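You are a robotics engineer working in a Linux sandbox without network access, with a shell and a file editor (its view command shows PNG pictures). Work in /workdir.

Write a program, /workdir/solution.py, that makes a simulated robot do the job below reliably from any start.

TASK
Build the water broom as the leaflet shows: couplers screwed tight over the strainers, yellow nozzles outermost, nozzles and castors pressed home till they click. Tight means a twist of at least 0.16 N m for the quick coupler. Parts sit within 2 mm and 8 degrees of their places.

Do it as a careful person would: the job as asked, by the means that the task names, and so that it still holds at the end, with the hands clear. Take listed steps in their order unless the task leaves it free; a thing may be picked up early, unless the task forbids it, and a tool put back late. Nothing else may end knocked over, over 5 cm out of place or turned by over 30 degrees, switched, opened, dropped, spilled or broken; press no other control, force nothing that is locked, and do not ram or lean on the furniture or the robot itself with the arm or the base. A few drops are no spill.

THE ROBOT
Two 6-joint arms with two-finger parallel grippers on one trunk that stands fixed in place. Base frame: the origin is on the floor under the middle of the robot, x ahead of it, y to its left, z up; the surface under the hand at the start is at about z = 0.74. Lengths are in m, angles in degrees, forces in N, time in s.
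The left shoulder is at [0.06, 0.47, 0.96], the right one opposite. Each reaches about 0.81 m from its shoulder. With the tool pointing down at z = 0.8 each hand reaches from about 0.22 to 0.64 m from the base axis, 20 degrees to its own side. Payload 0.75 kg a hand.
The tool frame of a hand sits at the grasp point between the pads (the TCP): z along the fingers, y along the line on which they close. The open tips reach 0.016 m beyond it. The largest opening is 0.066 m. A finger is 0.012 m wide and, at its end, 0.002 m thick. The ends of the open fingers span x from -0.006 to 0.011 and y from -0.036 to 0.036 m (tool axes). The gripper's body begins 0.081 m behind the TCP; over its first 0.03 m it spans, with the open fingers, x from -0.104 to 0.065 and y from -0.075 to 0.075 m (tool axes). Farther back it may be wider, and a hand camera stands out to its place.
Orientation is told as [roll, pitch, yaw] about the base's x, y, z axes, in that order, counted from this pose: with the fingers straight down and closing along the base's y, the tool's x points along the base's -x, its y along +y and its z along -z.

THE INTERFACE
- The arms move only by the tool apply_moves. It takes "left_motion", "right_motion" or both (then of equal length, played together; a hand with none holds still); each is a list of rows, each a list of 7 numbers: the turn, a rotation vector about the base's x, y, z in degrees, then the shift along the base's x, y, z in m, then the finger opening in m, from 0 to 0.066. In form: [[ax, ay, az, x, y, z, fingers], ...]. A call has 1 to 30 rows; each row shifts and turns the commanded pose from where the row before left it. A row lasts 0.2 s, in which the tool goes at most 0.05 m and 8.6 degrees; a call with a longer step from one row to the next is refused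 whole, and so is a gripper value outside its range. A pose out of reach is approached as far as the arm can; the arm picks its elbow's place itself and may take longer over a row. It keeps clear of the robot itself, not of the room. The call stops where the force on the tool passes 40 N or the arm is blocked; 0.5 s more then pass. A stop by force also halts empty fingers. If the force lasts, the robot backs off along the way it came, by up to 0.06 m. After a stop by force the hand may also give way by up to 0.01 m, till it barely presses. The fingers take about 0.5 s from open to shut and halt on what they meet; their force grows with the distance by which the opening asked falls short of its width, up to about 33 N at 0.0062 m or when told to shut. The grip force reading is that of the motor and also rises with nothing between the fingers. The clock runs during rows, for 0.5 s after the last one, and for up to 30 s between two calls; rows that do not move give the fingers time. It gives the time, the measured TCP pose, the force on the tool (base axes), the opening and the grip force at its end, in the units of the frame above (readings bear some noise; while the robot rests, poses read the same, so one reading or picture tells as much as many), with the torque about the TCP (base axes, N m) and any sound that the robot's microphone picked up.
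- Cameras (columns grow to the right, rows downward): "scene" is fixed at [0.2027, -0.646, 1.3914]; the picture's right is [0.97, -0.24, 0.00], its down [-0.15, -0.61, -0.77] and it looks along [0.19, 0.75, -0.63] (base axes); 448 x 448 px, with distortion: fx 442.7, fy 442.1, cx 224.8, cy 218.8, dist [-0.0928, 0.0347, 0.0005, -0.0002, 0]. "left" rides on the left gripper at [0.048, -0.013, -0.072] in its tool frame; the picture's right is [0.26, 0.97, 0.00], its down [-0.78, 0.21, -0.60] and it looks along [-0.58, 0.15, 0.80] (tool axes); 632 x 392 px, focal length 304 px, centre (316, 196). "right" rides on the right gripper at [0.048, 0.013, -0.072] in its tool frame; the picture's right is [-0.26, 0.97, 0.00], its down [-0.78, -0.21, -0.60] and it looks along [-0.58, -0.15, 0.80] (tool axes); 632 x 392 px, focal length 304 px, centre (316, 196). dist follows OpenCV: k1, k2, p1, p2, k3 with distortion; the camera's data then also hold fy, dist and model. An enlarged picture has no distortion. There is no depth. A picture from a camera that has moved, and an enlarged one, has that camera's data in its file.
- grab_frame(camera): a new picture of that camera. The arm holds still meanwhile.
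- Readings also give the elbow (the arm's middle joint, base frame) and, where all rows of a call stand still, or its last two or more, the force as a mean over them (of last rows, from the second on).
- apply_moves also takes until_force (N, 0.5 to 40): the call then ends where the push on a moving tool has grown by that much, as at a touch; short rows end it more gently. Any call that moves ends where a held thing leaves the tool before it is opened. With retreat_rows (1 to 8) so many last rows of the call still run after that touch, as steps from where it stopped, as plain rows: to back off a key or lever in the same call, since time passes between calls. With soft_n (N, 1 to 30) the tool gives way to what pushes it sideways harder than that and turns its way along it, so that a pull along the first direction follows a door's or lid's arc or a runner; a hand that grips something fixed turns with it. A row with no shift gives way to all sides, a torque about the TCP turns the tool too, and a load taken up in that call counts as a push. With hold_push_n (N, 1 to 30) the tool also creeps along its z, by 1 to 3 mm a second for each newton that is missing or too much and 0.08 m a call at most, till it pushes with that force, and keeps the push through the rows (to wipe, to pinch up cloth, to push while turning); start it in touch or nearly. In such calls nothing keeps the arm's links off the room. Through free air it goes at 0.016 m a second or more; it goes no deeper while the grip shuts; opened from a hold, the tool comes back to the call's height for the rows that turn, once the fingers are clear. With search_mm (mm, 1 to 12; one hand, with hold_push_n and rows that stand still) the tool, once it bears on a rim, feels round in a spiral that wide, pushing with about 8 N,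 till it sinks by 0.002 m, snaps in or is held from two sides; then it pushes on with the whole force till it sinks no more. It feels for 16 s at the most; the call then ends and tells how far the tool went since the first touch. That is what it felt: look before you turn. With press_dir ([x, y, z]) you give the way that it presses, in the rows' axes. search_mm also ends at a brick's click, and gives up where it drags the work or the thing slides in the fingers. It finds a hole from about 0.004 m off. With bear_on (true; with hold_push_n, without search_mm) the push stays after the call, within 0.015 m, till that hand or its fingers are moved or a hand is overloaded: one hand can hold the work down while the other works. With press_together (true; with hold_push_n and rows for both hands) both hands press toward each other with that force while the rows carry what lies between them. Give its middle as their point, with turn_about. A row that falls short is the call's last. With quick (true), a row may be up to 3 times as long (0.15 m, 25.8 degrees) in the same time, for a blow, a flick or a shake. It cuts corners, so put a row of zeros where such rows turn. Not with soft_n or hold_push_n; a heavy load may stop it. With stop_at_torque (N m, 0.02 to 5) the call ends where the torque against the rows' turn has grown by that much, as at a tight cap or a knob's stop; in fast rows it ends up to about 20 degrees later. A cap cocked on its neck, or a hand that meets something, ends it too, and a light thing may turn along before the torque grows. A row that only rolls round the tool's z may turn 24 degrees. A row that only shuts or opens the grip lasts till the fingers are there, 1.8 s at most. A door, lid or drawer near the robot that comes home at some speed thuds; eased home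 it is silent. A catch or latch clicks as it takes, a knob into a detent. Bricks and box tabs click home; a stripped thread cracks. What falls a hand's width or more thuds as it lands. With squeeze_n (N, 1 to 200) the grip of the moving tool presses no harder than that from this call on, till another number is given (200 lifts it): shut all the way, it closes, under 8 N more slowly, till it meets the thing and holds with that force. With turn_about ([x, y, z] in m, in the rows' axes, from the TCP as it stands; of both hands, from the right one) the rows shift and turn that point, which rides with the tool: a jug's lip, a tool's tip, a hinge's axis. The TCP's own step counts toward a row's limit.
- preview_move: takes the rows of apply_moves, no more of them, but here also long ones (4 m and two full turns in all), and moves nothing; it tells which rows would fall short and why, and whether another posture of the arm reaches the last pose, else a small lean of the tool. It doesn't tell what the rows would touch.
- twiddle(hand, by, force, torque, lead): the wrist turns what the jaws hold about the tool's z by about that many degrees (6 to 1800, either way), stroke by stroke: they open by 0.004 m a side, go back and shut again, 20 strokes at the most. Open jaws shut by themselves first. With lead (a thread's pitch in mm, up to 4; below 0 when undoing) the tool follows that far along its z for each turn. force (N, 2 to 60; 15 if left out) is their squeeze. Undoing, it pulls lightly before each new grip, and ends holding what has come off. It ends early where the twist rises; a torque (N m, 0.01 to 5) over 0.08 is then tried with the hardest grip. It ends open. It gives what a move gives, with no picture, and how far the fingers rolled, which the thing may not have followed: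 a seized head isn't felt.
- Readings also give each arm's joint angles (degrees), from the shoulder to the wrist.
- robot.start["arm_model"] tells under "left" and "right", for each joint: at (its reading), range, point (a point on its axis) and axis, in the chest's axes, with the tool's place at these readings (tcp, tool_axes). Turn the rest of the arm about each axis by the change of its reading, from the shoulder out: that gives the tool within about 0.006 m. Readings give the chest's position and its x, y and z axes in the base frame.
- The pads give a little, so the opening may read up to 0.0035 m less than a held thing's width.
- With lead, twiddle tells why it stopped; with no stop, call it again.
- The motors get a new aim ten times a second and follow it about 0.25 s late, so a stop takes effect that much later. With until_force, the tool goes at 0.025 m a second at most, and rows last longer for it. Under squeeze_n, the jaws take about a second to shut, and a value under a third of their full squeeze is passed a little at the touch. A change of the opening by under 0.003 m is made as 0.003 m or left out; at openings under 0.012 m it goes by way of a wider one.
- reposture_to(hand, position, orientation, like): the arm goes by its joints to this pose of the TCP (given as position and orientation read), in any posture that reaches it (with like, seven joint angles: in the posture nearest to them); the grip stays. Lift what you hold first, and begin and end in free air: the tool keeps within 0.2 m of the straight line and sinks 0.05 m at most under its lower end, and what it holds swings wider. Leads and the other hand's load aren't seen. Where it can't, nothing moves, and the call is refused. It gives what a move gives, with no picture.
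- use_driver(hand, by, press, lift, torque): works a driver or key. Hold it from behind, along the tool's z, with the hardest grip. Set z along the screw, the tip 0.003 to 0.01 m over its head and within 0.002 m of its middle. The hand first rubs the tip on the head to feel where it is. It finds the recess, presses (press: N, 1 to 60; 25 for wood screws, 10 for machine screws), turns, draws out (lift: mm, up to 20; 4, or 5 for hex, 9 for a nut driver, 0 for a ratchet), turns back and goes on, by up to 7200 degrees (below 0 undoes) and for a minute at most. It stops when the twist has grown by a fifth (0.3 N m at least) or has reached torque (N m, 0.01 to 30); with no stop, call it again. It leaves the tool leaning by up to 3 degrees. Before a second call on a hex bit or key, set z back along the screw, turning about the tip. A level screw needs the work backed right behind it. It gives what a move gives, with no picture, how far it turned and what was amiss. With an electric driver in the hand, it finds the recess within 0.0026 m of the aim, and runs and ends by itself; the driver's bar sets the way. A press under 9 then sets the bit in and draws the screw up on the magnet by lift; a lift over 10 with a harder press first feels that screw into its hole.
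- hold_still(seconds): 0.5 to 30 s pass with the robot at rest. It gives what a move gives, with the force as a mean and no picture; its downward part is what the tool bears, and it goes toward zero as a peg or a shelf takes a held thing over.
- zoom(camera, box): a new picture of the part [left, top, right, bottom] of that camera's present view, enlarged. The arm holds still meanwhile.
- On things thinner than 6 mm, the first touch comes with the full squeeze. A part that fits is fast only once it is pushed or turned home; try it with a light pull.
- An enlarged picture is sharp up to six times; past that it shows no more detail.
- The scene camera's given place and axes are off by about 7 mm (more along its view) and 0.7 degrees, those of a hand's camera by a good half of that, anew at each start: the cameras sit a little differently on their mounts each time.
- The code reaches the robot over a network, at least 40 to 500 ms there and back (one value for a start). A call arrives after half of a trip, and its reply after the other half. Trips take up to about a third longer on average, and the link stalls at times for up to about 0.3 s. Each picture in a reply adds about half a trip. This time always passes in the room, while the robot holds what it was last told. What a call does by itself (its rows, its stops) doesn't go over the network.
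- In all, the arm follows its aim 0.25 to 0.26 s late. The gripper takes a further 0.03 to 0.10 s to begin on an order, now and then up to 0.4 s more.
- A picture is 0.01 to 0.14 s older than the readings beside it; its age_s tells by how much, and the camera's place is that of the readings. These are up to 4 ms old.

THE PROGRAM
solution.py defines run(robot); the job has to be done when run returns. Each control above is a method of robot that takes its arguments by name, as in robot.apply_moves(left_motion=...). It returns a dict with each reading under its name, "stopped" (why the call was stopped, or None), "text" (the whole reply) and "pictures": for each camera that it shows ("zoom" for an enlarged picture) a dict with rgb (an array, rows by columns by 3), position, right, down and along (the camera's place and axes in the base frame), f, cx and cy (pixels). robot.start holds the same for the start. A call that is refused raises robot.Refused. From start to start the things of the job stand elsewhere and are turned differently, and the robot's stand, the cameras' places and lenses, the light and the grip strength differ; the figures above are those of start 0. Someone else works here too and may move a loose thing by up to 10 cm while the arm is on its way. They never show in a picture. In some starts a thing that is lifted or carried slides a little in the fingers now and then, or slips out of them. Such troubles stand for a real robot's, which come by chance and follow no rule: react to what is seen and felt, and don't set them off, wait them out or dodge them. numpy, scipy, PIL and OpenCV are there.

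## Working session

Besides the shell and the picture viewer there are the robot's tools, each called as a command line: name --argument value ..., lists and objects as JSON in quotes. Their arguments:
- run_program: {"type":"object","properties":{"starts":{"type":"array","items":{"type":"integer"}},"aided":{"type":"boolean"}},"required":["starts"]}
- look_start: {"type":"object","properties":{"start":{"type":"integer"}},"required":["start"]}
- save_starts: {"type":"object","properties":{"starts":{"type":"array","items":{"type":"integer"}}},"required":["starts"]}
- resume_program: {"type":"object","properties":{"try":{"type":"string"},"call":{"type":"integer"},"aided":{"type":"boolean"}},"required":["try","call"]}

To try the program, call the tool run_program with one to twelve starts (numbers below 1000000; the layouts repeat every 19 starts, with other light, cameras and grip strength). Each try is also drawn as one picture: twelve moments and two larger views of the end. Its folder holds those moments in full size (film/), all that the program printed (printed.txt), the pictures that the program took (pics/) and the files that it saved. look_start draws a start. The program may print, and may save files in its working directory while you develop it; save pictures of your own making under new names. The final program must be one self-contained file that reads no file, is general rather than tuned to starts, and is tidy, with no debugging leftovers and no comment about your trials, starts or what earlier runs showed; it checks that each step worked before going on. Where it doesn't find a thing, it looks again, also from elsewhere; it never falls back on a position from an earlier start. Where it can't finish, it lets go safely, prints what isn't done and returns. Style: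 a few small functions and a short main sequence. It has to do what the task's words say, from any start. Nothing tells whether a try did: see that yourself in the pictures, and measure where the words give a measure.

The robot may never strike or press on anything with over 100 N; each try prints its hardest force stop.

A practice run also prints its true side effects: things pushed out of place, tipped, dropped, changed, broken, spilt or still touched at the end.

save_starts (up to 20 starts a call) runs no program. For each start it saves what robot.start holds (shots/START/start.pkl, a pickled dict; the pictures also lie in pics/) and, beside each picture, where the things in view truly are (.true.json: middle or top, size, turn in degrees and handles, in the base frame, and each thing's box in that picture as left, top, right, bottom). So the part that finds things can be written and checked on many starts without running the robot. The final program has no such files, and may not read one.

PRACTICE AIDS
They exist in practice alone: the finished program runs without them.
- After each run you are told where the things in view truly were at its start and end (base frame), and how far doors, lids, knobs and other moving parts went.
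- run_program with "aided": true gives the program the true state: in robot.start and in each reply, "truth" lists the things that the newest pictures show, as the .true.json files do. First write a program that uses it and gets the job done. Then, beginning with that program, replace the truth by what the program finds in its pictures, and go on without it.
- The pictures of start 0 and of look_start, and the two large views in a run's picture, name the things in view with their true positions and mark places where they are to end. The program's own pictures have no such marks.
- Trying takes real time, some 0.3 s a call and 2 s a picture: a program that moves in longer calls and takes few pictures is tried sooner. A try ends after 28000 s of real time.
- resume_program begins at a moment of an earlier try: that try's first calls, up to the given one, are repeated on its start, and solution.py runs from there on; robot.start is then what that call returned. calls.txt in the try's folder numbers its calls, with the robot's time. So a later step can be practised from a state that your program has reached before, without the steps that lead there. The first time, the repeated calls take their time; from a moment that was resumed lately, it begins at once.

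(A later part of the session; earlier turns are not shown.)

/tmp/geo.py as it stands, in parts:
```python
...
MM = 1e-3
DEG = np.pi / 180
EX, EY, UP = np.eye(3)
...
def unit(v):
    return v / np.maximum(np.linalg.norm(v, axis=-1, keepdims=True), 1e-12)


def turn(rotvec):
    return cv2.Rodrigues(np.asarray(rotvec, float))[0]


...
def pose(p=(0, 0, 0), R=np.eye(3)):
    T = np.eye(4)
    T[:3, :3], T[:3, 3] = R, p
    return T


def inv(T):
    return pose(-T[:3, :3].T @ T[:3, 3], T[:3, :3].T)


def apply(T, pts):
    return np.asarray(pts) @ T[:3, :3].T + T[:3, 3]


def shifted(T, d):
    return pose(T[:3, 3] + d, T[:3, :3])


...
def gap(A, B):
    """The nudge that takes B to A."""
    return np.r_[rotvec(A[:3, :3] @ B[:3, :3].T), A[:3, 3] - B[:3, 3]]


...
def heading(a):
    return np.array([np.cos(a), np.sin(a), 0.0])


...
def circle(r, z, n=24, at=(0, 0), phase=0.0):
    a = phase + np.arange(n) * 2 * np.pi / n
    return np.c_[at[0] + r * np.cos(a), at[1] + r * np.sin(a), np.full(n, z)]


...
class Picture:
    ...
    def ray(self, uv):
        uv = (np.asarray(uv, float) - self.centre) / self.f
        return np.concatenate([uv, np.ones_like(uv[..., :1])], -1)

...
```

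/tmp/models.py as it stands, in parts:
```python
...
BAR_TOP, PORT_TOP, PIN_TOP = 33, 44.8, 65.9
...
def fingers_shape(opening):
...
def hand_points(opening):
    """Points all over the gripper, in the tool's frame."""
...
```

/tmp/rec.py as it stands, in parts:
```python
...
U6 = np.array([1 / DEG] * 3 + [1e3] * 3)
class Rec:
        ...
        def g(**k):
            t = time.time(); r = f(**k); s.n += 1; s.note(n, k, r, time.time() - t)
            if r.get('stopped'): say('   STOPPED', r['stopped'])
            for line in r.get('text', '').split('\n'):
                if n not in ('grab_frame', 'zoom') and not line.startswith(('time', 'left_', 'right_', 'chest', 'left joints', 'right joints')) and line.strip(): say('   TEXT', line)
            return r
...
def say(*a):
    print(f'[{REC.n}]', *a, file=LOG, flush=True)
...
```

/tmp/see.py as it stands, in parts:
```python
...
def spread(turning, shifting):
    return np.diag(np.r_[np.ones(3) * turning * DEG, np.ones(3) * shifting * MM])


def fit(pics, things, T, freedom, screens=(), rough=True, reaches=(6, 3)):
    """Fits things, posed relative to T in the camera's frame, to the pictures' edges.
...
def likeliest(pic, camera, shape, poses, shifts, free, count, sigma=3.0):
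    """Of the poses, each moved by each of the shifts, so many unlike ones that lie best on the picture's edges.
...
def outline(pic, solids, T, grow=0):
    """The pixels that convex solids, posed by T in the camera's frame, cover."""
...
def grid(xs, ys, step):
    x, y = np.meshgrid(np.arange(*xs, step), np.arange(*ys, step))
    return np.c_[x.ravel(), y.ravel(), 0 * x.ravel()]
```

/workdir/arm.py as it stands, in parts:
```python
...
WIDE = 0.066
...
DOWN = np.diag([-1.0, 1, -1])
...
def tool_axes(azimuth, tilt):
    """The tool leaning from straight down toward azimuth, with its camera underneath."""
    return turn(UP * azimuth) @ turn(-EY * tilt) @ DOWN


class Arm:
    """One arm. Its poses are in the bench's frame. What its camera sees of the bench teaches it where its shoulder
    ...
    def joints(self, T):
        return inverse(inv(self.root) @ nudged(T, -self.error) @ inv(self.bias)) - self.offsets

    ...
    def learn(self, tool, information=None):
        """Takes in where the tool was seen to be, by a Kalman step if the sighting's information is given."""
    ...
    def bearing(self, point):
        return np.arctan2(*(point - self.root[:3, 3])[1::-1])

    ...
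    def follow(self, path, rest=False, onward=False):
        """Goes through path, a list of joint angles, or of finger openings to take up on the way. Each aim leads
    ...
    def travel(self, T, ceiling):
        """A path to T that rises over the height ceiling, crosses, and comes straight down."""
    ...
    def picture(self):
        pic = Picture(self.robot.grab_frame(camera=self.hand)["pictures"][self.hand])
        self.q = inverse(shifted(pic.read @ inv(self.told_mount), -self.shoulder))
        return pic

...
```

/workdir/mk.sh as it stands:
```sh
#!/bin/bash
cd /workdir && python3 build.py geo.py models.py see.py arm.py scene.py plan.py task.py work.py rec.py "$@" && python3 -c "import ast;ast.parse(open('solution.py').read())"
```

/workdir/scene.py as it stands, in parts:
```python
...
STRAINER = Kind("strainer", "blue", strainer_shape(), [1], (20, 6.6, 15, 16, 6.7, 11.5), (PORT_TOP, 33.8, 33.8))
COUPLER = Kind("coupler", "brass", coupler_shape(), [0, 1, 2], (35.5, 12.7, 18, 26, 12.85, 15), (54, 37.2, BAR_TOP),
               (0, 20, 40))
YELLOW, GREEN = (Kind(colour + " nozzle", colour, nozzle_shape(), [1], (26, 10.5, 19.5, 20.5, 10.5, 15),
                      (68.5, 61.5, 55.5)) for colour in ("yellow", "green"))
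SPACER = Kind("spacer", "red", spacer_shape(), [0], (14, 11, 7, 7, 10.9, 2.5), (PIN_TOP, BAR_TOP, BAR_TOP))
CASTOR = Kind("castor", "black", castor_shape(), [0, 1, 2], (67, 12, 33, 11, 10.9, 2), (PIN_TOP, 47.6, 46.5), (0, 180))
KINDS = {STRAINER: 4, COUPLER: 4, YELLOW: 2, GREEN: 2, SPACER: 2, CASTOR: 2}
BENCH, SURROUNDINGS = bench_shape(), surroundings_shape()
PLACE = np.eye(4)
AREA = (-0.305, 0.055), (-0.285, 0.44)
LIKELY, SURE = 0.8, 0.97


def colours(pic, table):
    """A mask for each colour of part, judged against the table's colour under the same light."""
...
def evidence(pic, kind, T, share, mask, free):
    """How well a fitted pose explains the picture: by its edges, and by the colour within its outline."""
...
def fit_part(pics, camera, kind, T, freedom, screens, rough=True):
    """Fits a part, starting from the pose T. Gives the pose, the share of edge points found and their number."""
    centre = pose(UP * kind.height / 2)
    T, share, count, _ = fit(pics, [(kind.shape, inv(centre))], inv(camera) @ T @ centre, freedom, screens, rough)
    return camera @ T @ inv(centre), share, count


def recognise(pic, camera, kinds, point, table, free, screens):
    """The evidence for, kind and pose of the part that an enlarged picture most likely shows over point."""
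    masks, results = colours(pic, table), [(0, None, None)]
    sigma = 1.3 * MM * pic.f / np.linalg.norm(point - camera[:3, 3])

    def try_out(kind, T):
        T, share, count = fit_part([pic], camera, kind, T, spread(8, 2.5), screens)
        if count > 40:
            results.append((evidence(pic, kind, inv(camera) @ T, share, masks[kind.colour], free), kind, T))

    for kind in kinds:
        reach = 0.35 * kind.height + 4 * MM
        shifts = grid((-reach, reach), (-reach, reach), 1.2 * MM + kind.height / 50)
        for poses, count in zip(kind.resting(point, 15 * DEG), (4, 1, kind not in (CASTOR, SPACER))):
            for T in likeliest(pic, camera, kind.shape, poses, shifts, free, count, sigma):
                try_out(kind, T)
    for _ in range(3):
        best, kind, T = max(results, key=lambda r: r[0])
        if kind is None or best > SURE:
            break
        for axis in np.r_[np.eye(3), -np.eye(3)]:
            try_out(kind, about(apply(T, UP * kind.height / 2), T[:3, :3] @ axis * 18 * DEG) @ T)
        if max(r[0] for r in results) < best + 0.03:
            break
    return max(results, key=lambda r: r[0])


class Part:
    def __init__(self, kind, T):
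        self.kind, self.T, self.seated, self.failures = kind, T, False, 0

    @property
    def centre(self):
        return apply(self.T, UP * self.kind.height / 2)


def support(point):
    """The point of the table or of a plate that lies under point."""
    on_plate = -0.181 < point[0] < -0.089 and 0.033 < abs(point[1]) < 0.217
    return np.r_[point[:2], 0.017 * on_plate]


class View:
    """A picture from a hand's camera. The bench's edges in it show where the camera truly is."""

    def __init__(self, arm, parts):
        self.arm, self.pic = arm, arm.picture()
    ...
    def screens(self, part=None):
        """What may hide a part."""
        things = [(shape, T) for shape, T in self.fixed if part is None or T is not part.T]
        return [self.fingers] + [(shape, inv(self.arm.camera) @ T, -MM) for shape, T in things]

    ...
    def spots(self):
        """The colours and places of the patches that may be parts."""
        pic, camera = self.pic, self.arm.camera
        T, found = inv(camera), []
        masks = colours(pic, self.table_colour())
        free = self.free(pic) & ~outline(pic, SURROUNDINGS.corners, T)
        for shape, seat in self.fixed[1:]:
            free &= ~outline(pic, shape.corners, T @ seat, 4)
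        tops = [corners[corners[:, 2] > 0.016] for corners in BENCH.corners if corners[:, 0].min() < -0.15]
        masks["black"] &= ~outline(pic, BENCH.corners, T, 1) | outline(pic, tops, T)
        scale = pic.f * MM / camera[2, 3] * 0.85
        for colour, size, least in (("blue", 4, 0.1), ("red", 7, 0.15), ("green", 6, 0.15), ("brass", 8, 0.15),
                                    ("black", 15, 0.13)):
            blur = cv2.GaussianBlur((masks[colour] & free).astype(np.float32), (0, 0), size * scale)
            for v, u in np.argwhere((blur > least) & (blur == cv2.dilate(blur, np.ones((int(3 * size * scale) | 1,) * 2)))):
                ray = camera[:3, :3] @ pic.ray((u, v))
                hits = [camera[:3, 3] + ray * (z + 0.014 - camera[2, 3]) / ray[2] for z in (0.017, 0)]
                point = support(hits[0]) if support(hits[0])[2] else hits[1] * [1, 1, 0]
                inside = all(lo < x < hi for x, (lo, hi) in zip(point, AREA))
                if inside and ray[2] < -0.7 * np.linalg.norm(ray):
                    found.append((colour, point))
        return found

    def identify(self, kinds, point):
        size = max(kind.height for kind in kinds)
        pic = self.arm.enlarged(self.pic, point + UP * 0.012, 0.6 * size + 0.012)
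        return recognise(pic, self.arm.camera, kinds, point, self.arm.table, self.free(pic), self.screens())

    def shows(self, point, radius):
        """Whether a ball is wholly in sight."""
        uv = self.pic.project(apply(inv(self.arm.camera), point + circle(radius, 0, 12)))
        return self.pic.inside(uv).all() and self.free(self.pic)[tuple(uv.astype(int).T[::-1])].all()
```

```bash
cd /workdir && python3 - <<'E'
s=open('scene.py').read()
s=s.replace('''LIKELY, SURE = 0.8, 0.97
''','''TOPS = (BAR_TOP, -15, 15, -1, 169), (17, -181, -89, 33, 217), (6.3, -36, 36, -1, 190), (0, -999, 999, -1, 999)
POSSIBLE, LIKELY, SURE = 0.55, 0.8, 0.97
''')
s=s.replace('''class Part:
    def __init__(self, kind, T):
        self.kind, self.T, self.seated, self.failures = kind, T, False, 0

    @property
    def centre(self):
        return apply(self.T, UP * self.kind.height / 2)


def support(point):
    """The point of the table or of a plate that lies under point."""
    on_plate = -0.181 < point[0] < -0.089 and 0.033 < abs(point[1]) < 0.217
    return np.r_[point[:2], 0.017 * on_plate]
''','''class Part:
    """A part at the pose T, with the evidence for it and the tool poses in which taking it has failed."""

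    def __init__(self, kind, T, score=1.0):
        self.kind, self.T, self.score, self.seated, self.failed = kind, T, score, False, []

    @property
    def centre(self):
        return apply(self.T, UP * self.kind.height / 2)

    def distance(self, point):
        return np.linalg.norm((self.centre - point)[:2])


def support(point):
    """The point of the bar, a plate, the fixture or the table that lies under point."""
    x, y = np.clip([point[0] / MM, abs(point[1]) / MM], -900, 900)
    return np.r_[point[:2], next(z * MM for z, x0, x1, y0, y1 in TOPS if x0 < x < x1 and y0 < y < y1)]
''')
s=s.replace('''                hits = [camera[:3, 3] + ray * (z + 0.014 - camera[2, 3]) / ray[2] for z in (0.017, 0)]
                point = support(hits[0]) if support(hits[0])[2] else hits[1] * [1, 1, 0]
''','''                hits = [support(camera[:3, 3] + ray * ((z + 14) * MM - camera[2, 3]) / ray[2]) for z, *_ in TOPS]
                point = next(hit for hit, (z, *_) in zip(hits, TOPS) if hit[2] >= z * MM)
''')
s=s.replace('''    def shows(self, point, radius):''','''    def locate(self, pic, part, poses, freedom, enough=LIKELY):
        """Fits a part to an enlarged picture from the poses in turn. Gives the best fit's evidence and pose."""
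        camera, free, best = self.arm.camera, self.free(pic), (0, poses[0])
        mask = colours(pic, self.arm.table)[part.kind.colour]
        for T in poses:
            T, share, count = fit_part([pic], camera, part.kind, T, freedom, self.screens(part))
            score = evidence(pic, part.kind, inv(camera) @ T, share, mask, free) * (count > 40)
            best = max(best, (score, T), key=lambda b: b[0])
            if score > enough:
                break
        return best

    def shows(self, point, radius):''')
s=s.replace('''    for kind in kinds:
        reach = 0.35''','''    for kind in kinds:
        reach = 0.35''')
s=s.replace('''        if count > 40:
            results.append(''','''        if kind is SPACER and T[2, 2] - 0.3 * T[0, 2] < 0:
            T = T @ pose(UP * kind.height, DOWN)
        if count > 40:
            results.append(''')
open('scene.py','w').write(s)
E
cat > plan.py <<'E'
from scene import *


# ---------------------------------------------------------------- choosing grasps

class Obstacles:
    """The table, the bench and some parts, as convex solids."""

    def __init__(self, parts):
        things = [(BENCH, PLACE), (SURROUNDINGS, PLACE)] + [(p.kind.shape, p.T) for p in parts]
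        self.planes = [planes @ inv(T) for shape, T in things for planes in shape.solids]
        corners = [apply(T, c) for shape, T in things for c in shape.corners]
        self.lo, self.hi = (np.array([f(c, 0) for c in corners]) + d for f, d in ((np.min, -0.012), (np.max, 0.012)))

    def room(self, T, opening, back=0.0):
        """The least room, up to a few mm, that the gripper has at T and as it backs off from there."""
        pts, margin = hand_cloud(round(opening, 4), back)
        pts = apply(T, pts)
        room = np.minimum(pts[:, 2] + MM - margin, 5 * MM).min()
        for k in np.flatnonzero(((self.lo < pts.max(0)) & (self.hi > pts.min(0))).all(1)):
            near = ((pts > self.lo[k]) & (pts < self.hi[k])).all(1)
            if near.any():
                planes = self.planes[k]
                room = min(room, ((pts[near] @ planes[:, :3].T + planes[:, 3]).max(1) - margin[near]).min())
        return room


@functools.lru_cache(None)
def hand_cloud(opening, back):
    """The gripper's points, with those that it sweeps when it backs off, and the margin that each should keep."""
    pts = hand_points(opening)
    margin = 1.5 * MM + 0.03 * (0.016 - pts[:, 2])
    if back:
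        return np.r_[pts, pts[::2] - UP * back], np.r_[margin, margin[::2]]
    return pts, margin


Grasp = collections.namedtuple("Grasp", "merit arm tilt G opening")
Move = collections.namedtuple("Move", "merit part grasp direct")
DEPTHS = 9 * MM, 6.5 * MM, 4 * MM
BACK_OFF = 0.04
HEADINGS = np.arange(24) * 15 * DEG
SEATING_TILTS = np.array([25, 33, 40, 46, 52, 57, 62]) * DEG
CARRYING_TILTS = np.array([0, 15, -15, 30, -30, 45, 55, 70, -70, 90, -90, 110, -110, 125, -125, 135, -135, 145]) * DEG
GOOD, POOR = 2.0, 0.3


def pinching(point, azimuth, tilt, depth):
    """The tool's pose with point so deep between the fingertips."""
    return pose(point, tool_axes(azimuth, tilt)) @ pose(UP * (depth - 0.016))


def grasp_pose(kind, tilt, depth, around=0.0):
    """The tool in the part's frame, tilted against its axis, with the fingertips clear of the part's ends."""
    tips = [tool_axes(around, tilt)[2] @ [x * MM, 0, depth] for x in (-4.3, 6)]
    height = kind.grip
    if abs(tilt) < 70 * DEG:
        height = max(height, kind.low - min(tips))
    elif abs(tilt) > 105 * DEG:
        height = min(height, kind.height - 2.5 * MM - max(tips))
    return pinching(UP * height, around, tilt, depth)


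def usable(arm, T):
    """The joints' ease at T and above it, where the tool points down enough."""
    if T[2, 2] > -np.cos(66 * DEG) or abs(T[2, 1]) > 0.45:
        return -1
    return min(arm.ease(T), arm.ease(shifted(T, UP * 0.05)) + 1, arm.ease(shifted(T, UP * 0.12)) + 5)


def merit(ease, room):
    return min(ease, 12) / 12 + min(room, 4 * MM) / (2 * MM) - 3 * (room < 0)


def grasps(arm, part, obstacles, tilts):
    """The best way to take a part for each of the tilts."""
    kind, T, found = part.kind, part.T, []
    level = np.arctan2(-T[2, 1], -T[2, 0])
    arounds = HEADINGS if abs(T[2, 2]) > 0.8 else level + np.r_[0, 12, -12, 24, -24, 180, 168, 192, 156, 204] * DEG
    if kind is CASTOR:
        arounds = [(side + a) * DEG for a in (0, 10, -10, 20, -20) for side in (-90, 90)]
    for tilt in tilts:
        options = []
        for around in arounds:
            ease = usable(arm, T @ grasp_pose(kind, tilt, DEPTHS[0], around))
            for depth, spare in itertools.product(DEPTHS, (12 * MM, 7 * MM)) if ease > 0 else ():
                G, opening = grasp_pose(kind, tilt, depth, around), 2 * kind.girth + spare
                room = obstacles.room(T @ G, opening, BACK_OFF)
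                repeats = sum(np.linalg.norm(gap(T @ G, F)[:3]) < 14 * DEG for F in part.failed)
                worth = merit(ease, room) + (depth + spare / 2 - 15 * MM) / (6 * MM) - 3 * abs((T @ G)[2, 1]) - repeats
                options.append(Grasp(worth, arm, tilt, G, opening))
                if room > 3 * MM or room < -12 * MM:
                    break
        found += [max(options, key=lambda g: g.merit)] if options else []
    return found


def setting(arm, kind, G, poses, obstacles):
    """The merit of the best of the poses to set a part down in, and that pose."""
    options = [(-99, None)]
    for T in poses:
        ease = usable(arm, T @ G)
        if ease > 0:
            options.append((merit(ease, obstacles.room(T @ G, 2 * kind.girth + 8 * MM, BACK_OFF)) + ease / 100, T))
    return max(options, key=lambda o: o[0])


def seatings(kind, y, step=15):
    """A part's poses on the seat at y. A castor's wheel lies along the bar."""
    turns = (90, -90) if kind is CASTOR else range(0, 360, step)
    return [pose((0, y * MM, kind.home), turn(UP * a * DEG)) for a in turns]


def rests(kind, G, point):
    """The poses in which a part, held with the tool at G, can be left over point: standing or lying."""
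    poses = [pose(point, turn(UP * a)) for a in HEADINGS[::2] if kind in (STRAINER, COUPLER, SPACER)]
    closing = 0 if kind is CASTOR else np.arctan2(G[1, 1], G[0, 1])
    return poses + [pose(point + UP * kind.radius - heading(a) * kind.height / 2,
                         turn(UP * a) @ turn(EY * np.pi / 2) @ turn(UP * (side * np.pi / 2 - closing)))
                    for a in HEADINGS[::2] for side in (-1, 1)]


class Planner:
    """Finds the next move that brings a part of some kind to the seat at y: straight there, by a resting place
    from which it can be taken in a better way or by the other arm, or by first moving a part that is in the way."""

    def __init__(self, arms, parts, kind, y):
        self.arms, self.parts, self.kind, self.y = arms, parts, kind, y
        fitted = self.round_seat([p for p in parts if p.seated])
        arounds = (70 * DEG, 90 * DEG, 110 * DEG) if kind is CASTOR else (0,)
        self.tilts = {arm: [tilt for tilt in SEATING_TILTS if any(
            setting(arm, kind, grasp_pose(kind, tilt, DEPTHS[0], a), seatings(kind, y), fitted)[0] > 0
            for a in arounds)] for arm in arms}

    def round_seat(self, parts):
        return Obstacles([p for p in parts if not p.seated or p.distance(EY * self.y * MM) > 0.01])

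    def others(self, *parts):
        return [p for p in self.parts if p not in parts]

    def direct(self, part, others):
        best, obstacles, at_seat = Move(-99, part, None, True), Obstacles(others), self.round_seat(others)
        for arm in self.arms:
            for grasp in grasps(arm, part, obstacles, self.tilts[arm]):
                if 1.1 * grasp.merit + 0.3 > best.merit:
                    worth = setting(arm, self.kind, grasp.G, seatings(self.kind, self.y), at_seat)[0]
                    worth = min(worth, grasp.merit) + 0.1 * (worth + grasp.merit) - 0.5 * grasp.tilt
                    best = max(best, Move(worth, part, grasp, True), key=lambda m: m.merit)
        return best

    def resting_places(self, kind, others):
        """Some level, free places apart from each other, the roomiest first."""
        size, chosen = 0.6 * kind.height + 0.008, []
        places = [support(p) for p in grid((-0.235, -0.1), (-0.2, 0.26), 0.02)]
        flat = [p for p in places if all(support(p + d)[2] == p[2] for d in circle(size, 0, 8))
                and (p[2] == 0 or (p[0] > -0.14 and abs(p[1]) < 0.16 and kind is not CASTOR))]
        space = [min([o.distance(p) - o.kind.height / 2 for o in others] + [0.08]) for p in flat]
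        middle = np.mean([arm.root[1, 3] for arm in self.arms])
        for p, room in sorted(zip(flat, space), key=lambda f: 0.1 * abs(f[0][1] - middle) - f[1]):
            if room > size and all(np.linalg.norm(p - c) > 0.05 for c in chosen):
                chosen.append(p)
        return chosen[:8]

    def rest(self, part, firsts):
        """Of the grasps firsts, the one with which a part can best be left somewhere and taken on from there.
        Gives the merit, the grasp and the pose to leave the part in."""
        others, best = self.others(part), (-99, None, None)
        obstacles = Obstacles(others)
        for point in self.resting_places(part.kind, others):
            onward = {}
            for grasp in firsts:
                for T in rests(part.kind, grasp.G, point) if grasp.merit > best[0] + 0.1 else ():
                    worth = min(grasp.merit, setting(grasp.arm, part.kind, grasp.G, [T], obstacles)[0])
                    if worth > best[0] + 0.1:
                        axis = tuple(T[:3, 2].round(2))
                        if axis not in onward:
                            onward[axis] = self.direct(Part(part.kind, T), others).merit if part.kind is self.kind else 9
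                        best = max(best, (min(worth, onward[axis]), grasp, T), key=lambda b: b[0])
            if best[0] > min(GOOD, max(g.merit for g in firsts) - 0.2):
                break
        return best

    def carrying(self, part, others):
        """A few good grasps to carry a part with."""
        obstacles = Obstacles(others)
        found = [g for arm in self.arms for g in grasps(arm, part, obstacles, CARRYING_TILTS)]
        return sorted(found, key=lambda g: 0.3 * (part.T @ g.G)[2, 2] - g.merit)[:5]

    def relay(self, part):
        firsts = self.carrying(part, self.others(part))
        worth, grasp, _ = self.rest(part, firsts) if firsts else (-99, None, None)
        return Move(worth, part, grasp, False)

    def clearing(self, part):
        """The moves that take a neighbour out of a part's way."""
        for other in self.others(part):
            if not other.seated and other.distance(part.centre) < 0.09:
                freed = max([g.merit for g in self.carrying(part, self.others(part, other))], default=-99)
                if freed > POOR + 0.5:
                    move = self.relay(other)
                    yield move._replace(merit=min(move.merit, freed) - 0.3)

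    def best(self):
        def worth(move):
            return move.merit - 0.8 * (not move.direct) - 0.4 * len(move.part.failed) - 2 * (move.part.score < LIKELY)

        loose = [p for p in self.parts if p.kind is self.kind and not p.seated]
        moves = [self.direct(part, self.others(part)) for part in loose]
        for part in loose:
            if max(map(worth, moves)) < GOOD - 1:
                moves.append(self.relay(part))
        for part in loose:
            if max(m.merit for m in moves) < POOR:
                moves += self.clearing(part)
        return max((m for m in moves if m.grasp), key=worth, default=None)


# ---------------------------------------------------------------- choosing how to turn a coupler

TURNING_OPENING = 0.037


class Sweep:
    """The headings lo to hi, in degrees, through which an arm can swing round a coupler that it holds at point.
    It comes and goes at the heading door."""

    def __init__(self, arm, point, tilt, depth):
        self.arm, self.point, self.tilt, self.depth = arm, point, tilt, depth
        self.lo = self.hi = self.door = None

    def at(self, azimuth, sunk=0.0):
        return pinching(self.point - UP * sunk, azimuth * DEG, self.tilt * DEG, self.depth)

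    def path(self, start, end, sunk=0.0):
        steps = np.linspace(0, 1, int(abs(end - start) / 8) + 2)[1:]
        return [self.arm.joints(self.at(start + k * (end - start), k * sunk)) for k in steps]


def sweeps(arms, point, depth, obstacles):
    for arm, tilt in itertools.product(arms, range(30, 67, 4)):
        sweep = Sweep(arm, point, tilt, depth)

        def clear(azimuth, back=0.0):
            return arm.ease(sweep.at(azimuth)) > 5 and obstacles.room(sweep.at(azimuth), TURNING_OPENING, back) > -1.5 * MM

        for good, azimuths in itertools.groupby(range(-120, 121, 4), clear):
            azimuths = list(azimuths)
            doors = {a: min(usable(arm, sweep.at(a)), 14) - abs(a) / 30 for a in azimuths if good and clear(a, BACK_OFF)
                     and usable(arm, sweep.at(a)) > 1 and arm.ease(sweep.at(a) @ pose(-UP * BACK_OFF)) > 3}
            if doors:
                found = Sweep(arm, point, tilt, depth)
                found.lo, found.hi, found.door = azimuths[0], azimuths[-1], max(doors, key=doors.get)
                yield found
E
cat > task.py <<'E'
from plan import *


# ---------------------------------------------------------------- getting about and finding things

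class Mishap(Exception):
    """Something went wrong that another try may mend."""


class Stuck(Exception):
    """The job cannot go on."""


LOOKOUTS = (-0.05, -0.22), (-0.22, -0.2), (-0.22, -0.05), (-0.22, 0.08), (-0.22, 0.25), (-0.05, 0.28), (-0.05, 0.12)


def overview(arm, point, distance=0.33):
    """A tool pose from which the camera sees a point of the table as steeply as the arm's reach allows."""
    for tilt in range(-20, 50, 5):
        R = tool_axes(arm.bearing(point), tilt * DEG)
        T = pose(point - R @ apply(arm.mount, unit(np.array([0.03, -0.27, 1])) * distance), R)
        if arm.ease(T) > 5:
            break
    return T


class Survey:
    """The two arms and what is known of the parts."""

    def __init__(self, robot):
        self.arms = [Arm(robot, "left"), Arm(robot, "right")]
        self.parts, self.hints, self.rounds = [], [], 0

    def ceiling(self):
        held = [arm.held for arm in self.arms]
        return 0.03 + max([PIN_TOP * MM] + [p.centre[2] + p.kind.height / 2 for p in self.parts if p not in held])

    def go(self, arm, T, opening=None):
        """Parks the other arm, and brings this one to T over everything."""
        for other in self.arms:
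            if other is not arm and not other.parked:
                self.park(other)
        arm.error = np.zeros(6)
        path = arm.travel(T, self.ceiling())
        if opening is not None:
            path.insert(len(path) // 3, opening)
        arm.follow(path, rest=True)
        miss = gap(T, arm.tool)
        say('  go', arm.hand, T[:3, 3] * 1e3, 'miss', miss * U6, 'q', arm.q / DEG)
        if np.linalg.norm(miss[:3]) > 12 * DEG or np.linalg.norm(miss[3:]) > 0.035:
            raise Mishap(f"the {arm.hand} hand did not get to its place")

    def park(self, arm):
        arm.follow(arm.travel(arm.root @ pose((0.23, 0, 0.09), DOWN), self.ceiling()))
        arm.parked = True

    def see_bench(self, arm, points, middle, reach):
        """Looks at the points in turn till the bench shows within reach of middle. Gives its pose from the camera."""
        for point in points:
            self.go(arm, overview(arm, np.array([*point, 0])))
            pic, camera = arm.picture(), arm.camera
            fingers = (fingers_shape(arm.width), inv(arm.mount), MM)
            free = ~outline(pic, fingers[0].corners, fingers[1], 4)
            poses = [pose((*middle, 0), turn(UP * a * DEG)) for a in range(-12, 13, 3)]
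            shifts = grid((-reach[0], reach[0]), (-reach[1], reach[1]), 0.005)
            fits = [fit([pic], [(BENCH, PLACE)], inv(camera) @ T, spread(3, 6), [fingers], reaches=(6, 3, 3))
                    for T in likeliest(pic, camera, BENCH, poses, shifts, free, 4)]
            T, share, count, _ = max(fits, key=lambda f: (f[1] - 0.5) * f[2])
            say('bench', arm.hand, share, count, (camera @ T)[:3, 3] * 1e3)
            if share > 0.68 and count > 500:
                return T
        raise Stuck("the spray bar was not found")

    def find_bench(self):
        """Finds the bench, whose frame is used from then on, and lets each arm learn where it stands."""
        left, right = self.arms
        T = self.see_bench(left, [(0.5, 0.08), (0.47, 0.16), (0.45, 0)], (0.57, 0.07), (0.12, 0.2))
        origin = (left.camera @ T)[:3, 3] * [1, 1, 0]
        for arm in self.arms:
            arm.root = shifted(arm.root, -origin)
        left.learn(inv(T) @ inv(left.mount))
        self.scan(left)
        T = self.see_bench(right, [(-0.05, -0.08), (-0.08, -0.16), (-0.1, 0)], (0, 0), (0.06, 0.06))
        right.learn(inv(T) @ inv(right.mount))
        self.scan(right)

    def scan(self, arm):
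        """Adds the parts that the camera shows now and that are not well known yet."""
        view = View(arm, self.parts)
        for colour, point in view.spots():
            kinds = [kind for kind in KINDS if kind.colour == colour or (colour, kind) == ("brass", YELLOW)]
            size = kinds[0].height
            known = any(p.kind in kinds and p.score > LIKELY and p.distance(point) < 0.5 * size + 0.002 for p in self.parts)
            if not known and view.shows(point + UP * 0.012, 0.6 * size):
                score, kind, T = view.identify(kinds, point)
                say('  spot', colour, point * 1e3, round(float(score), 2), kind and (kind.name, Part(kind, T).centre * 1e3, T[:3, 2] * 10))
                if score > POSSIBLE:
                    self.note(Part(kind, T, score))

    def note(self, part):
        """Keeps a sighting unless there is a better one of the same thing, and drops needless doubtful ones."""
        rivals = [p for p in self.parts if p.distance(part.centre) < (0.022 if p.kind is part.kind is CASTOR else 0.012)]
        if all(not p.seated and p.score < part.score for p in rivals):
            self.parts = [p for p in self.parts if p not in rivals] + [part]
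        self.parts = [p for p in self.parts if p.score > LIKELY or self.known(p.kind) < KINDS[p.kind]]

    def known(self, kind):
        return sum(p.kind is kind and p.score > LIKELY for p in self.parts)

    def forget(self, part, *places):
        """Drops a part that is no longer where it was, and notes where to look for it first."""
        self.parts.remove(part)
        self.hints = [place[:2] for place in (part.centre, *places)] + self.hints

    def hunt(self, kinds):
        """Looks over the bench till all parts of the kinds are known, each time from other places."""
        offset = heading(2.4 * self.rounds)[:2] * 0.05 * (self.rounds > 0)
        points, self.hints = self.hints + [offset + point for point in LOOKOUTS], []
        for point in points:
            if all(self.known(kind) >= KINDS[kind] for kind in kinds):
                break
            arm = min(self.arms, key=lambda a: np.linalg.norm(a.root[:2, 3] - point))
            self.go(arm, overview(arm, np.array([*point, 0]), 0.33 - 0.04 * (self.rounds % 2)), WIDE)
            self.scan(arm)
        self.rounds += 1
E
```

```text
(no output)
```

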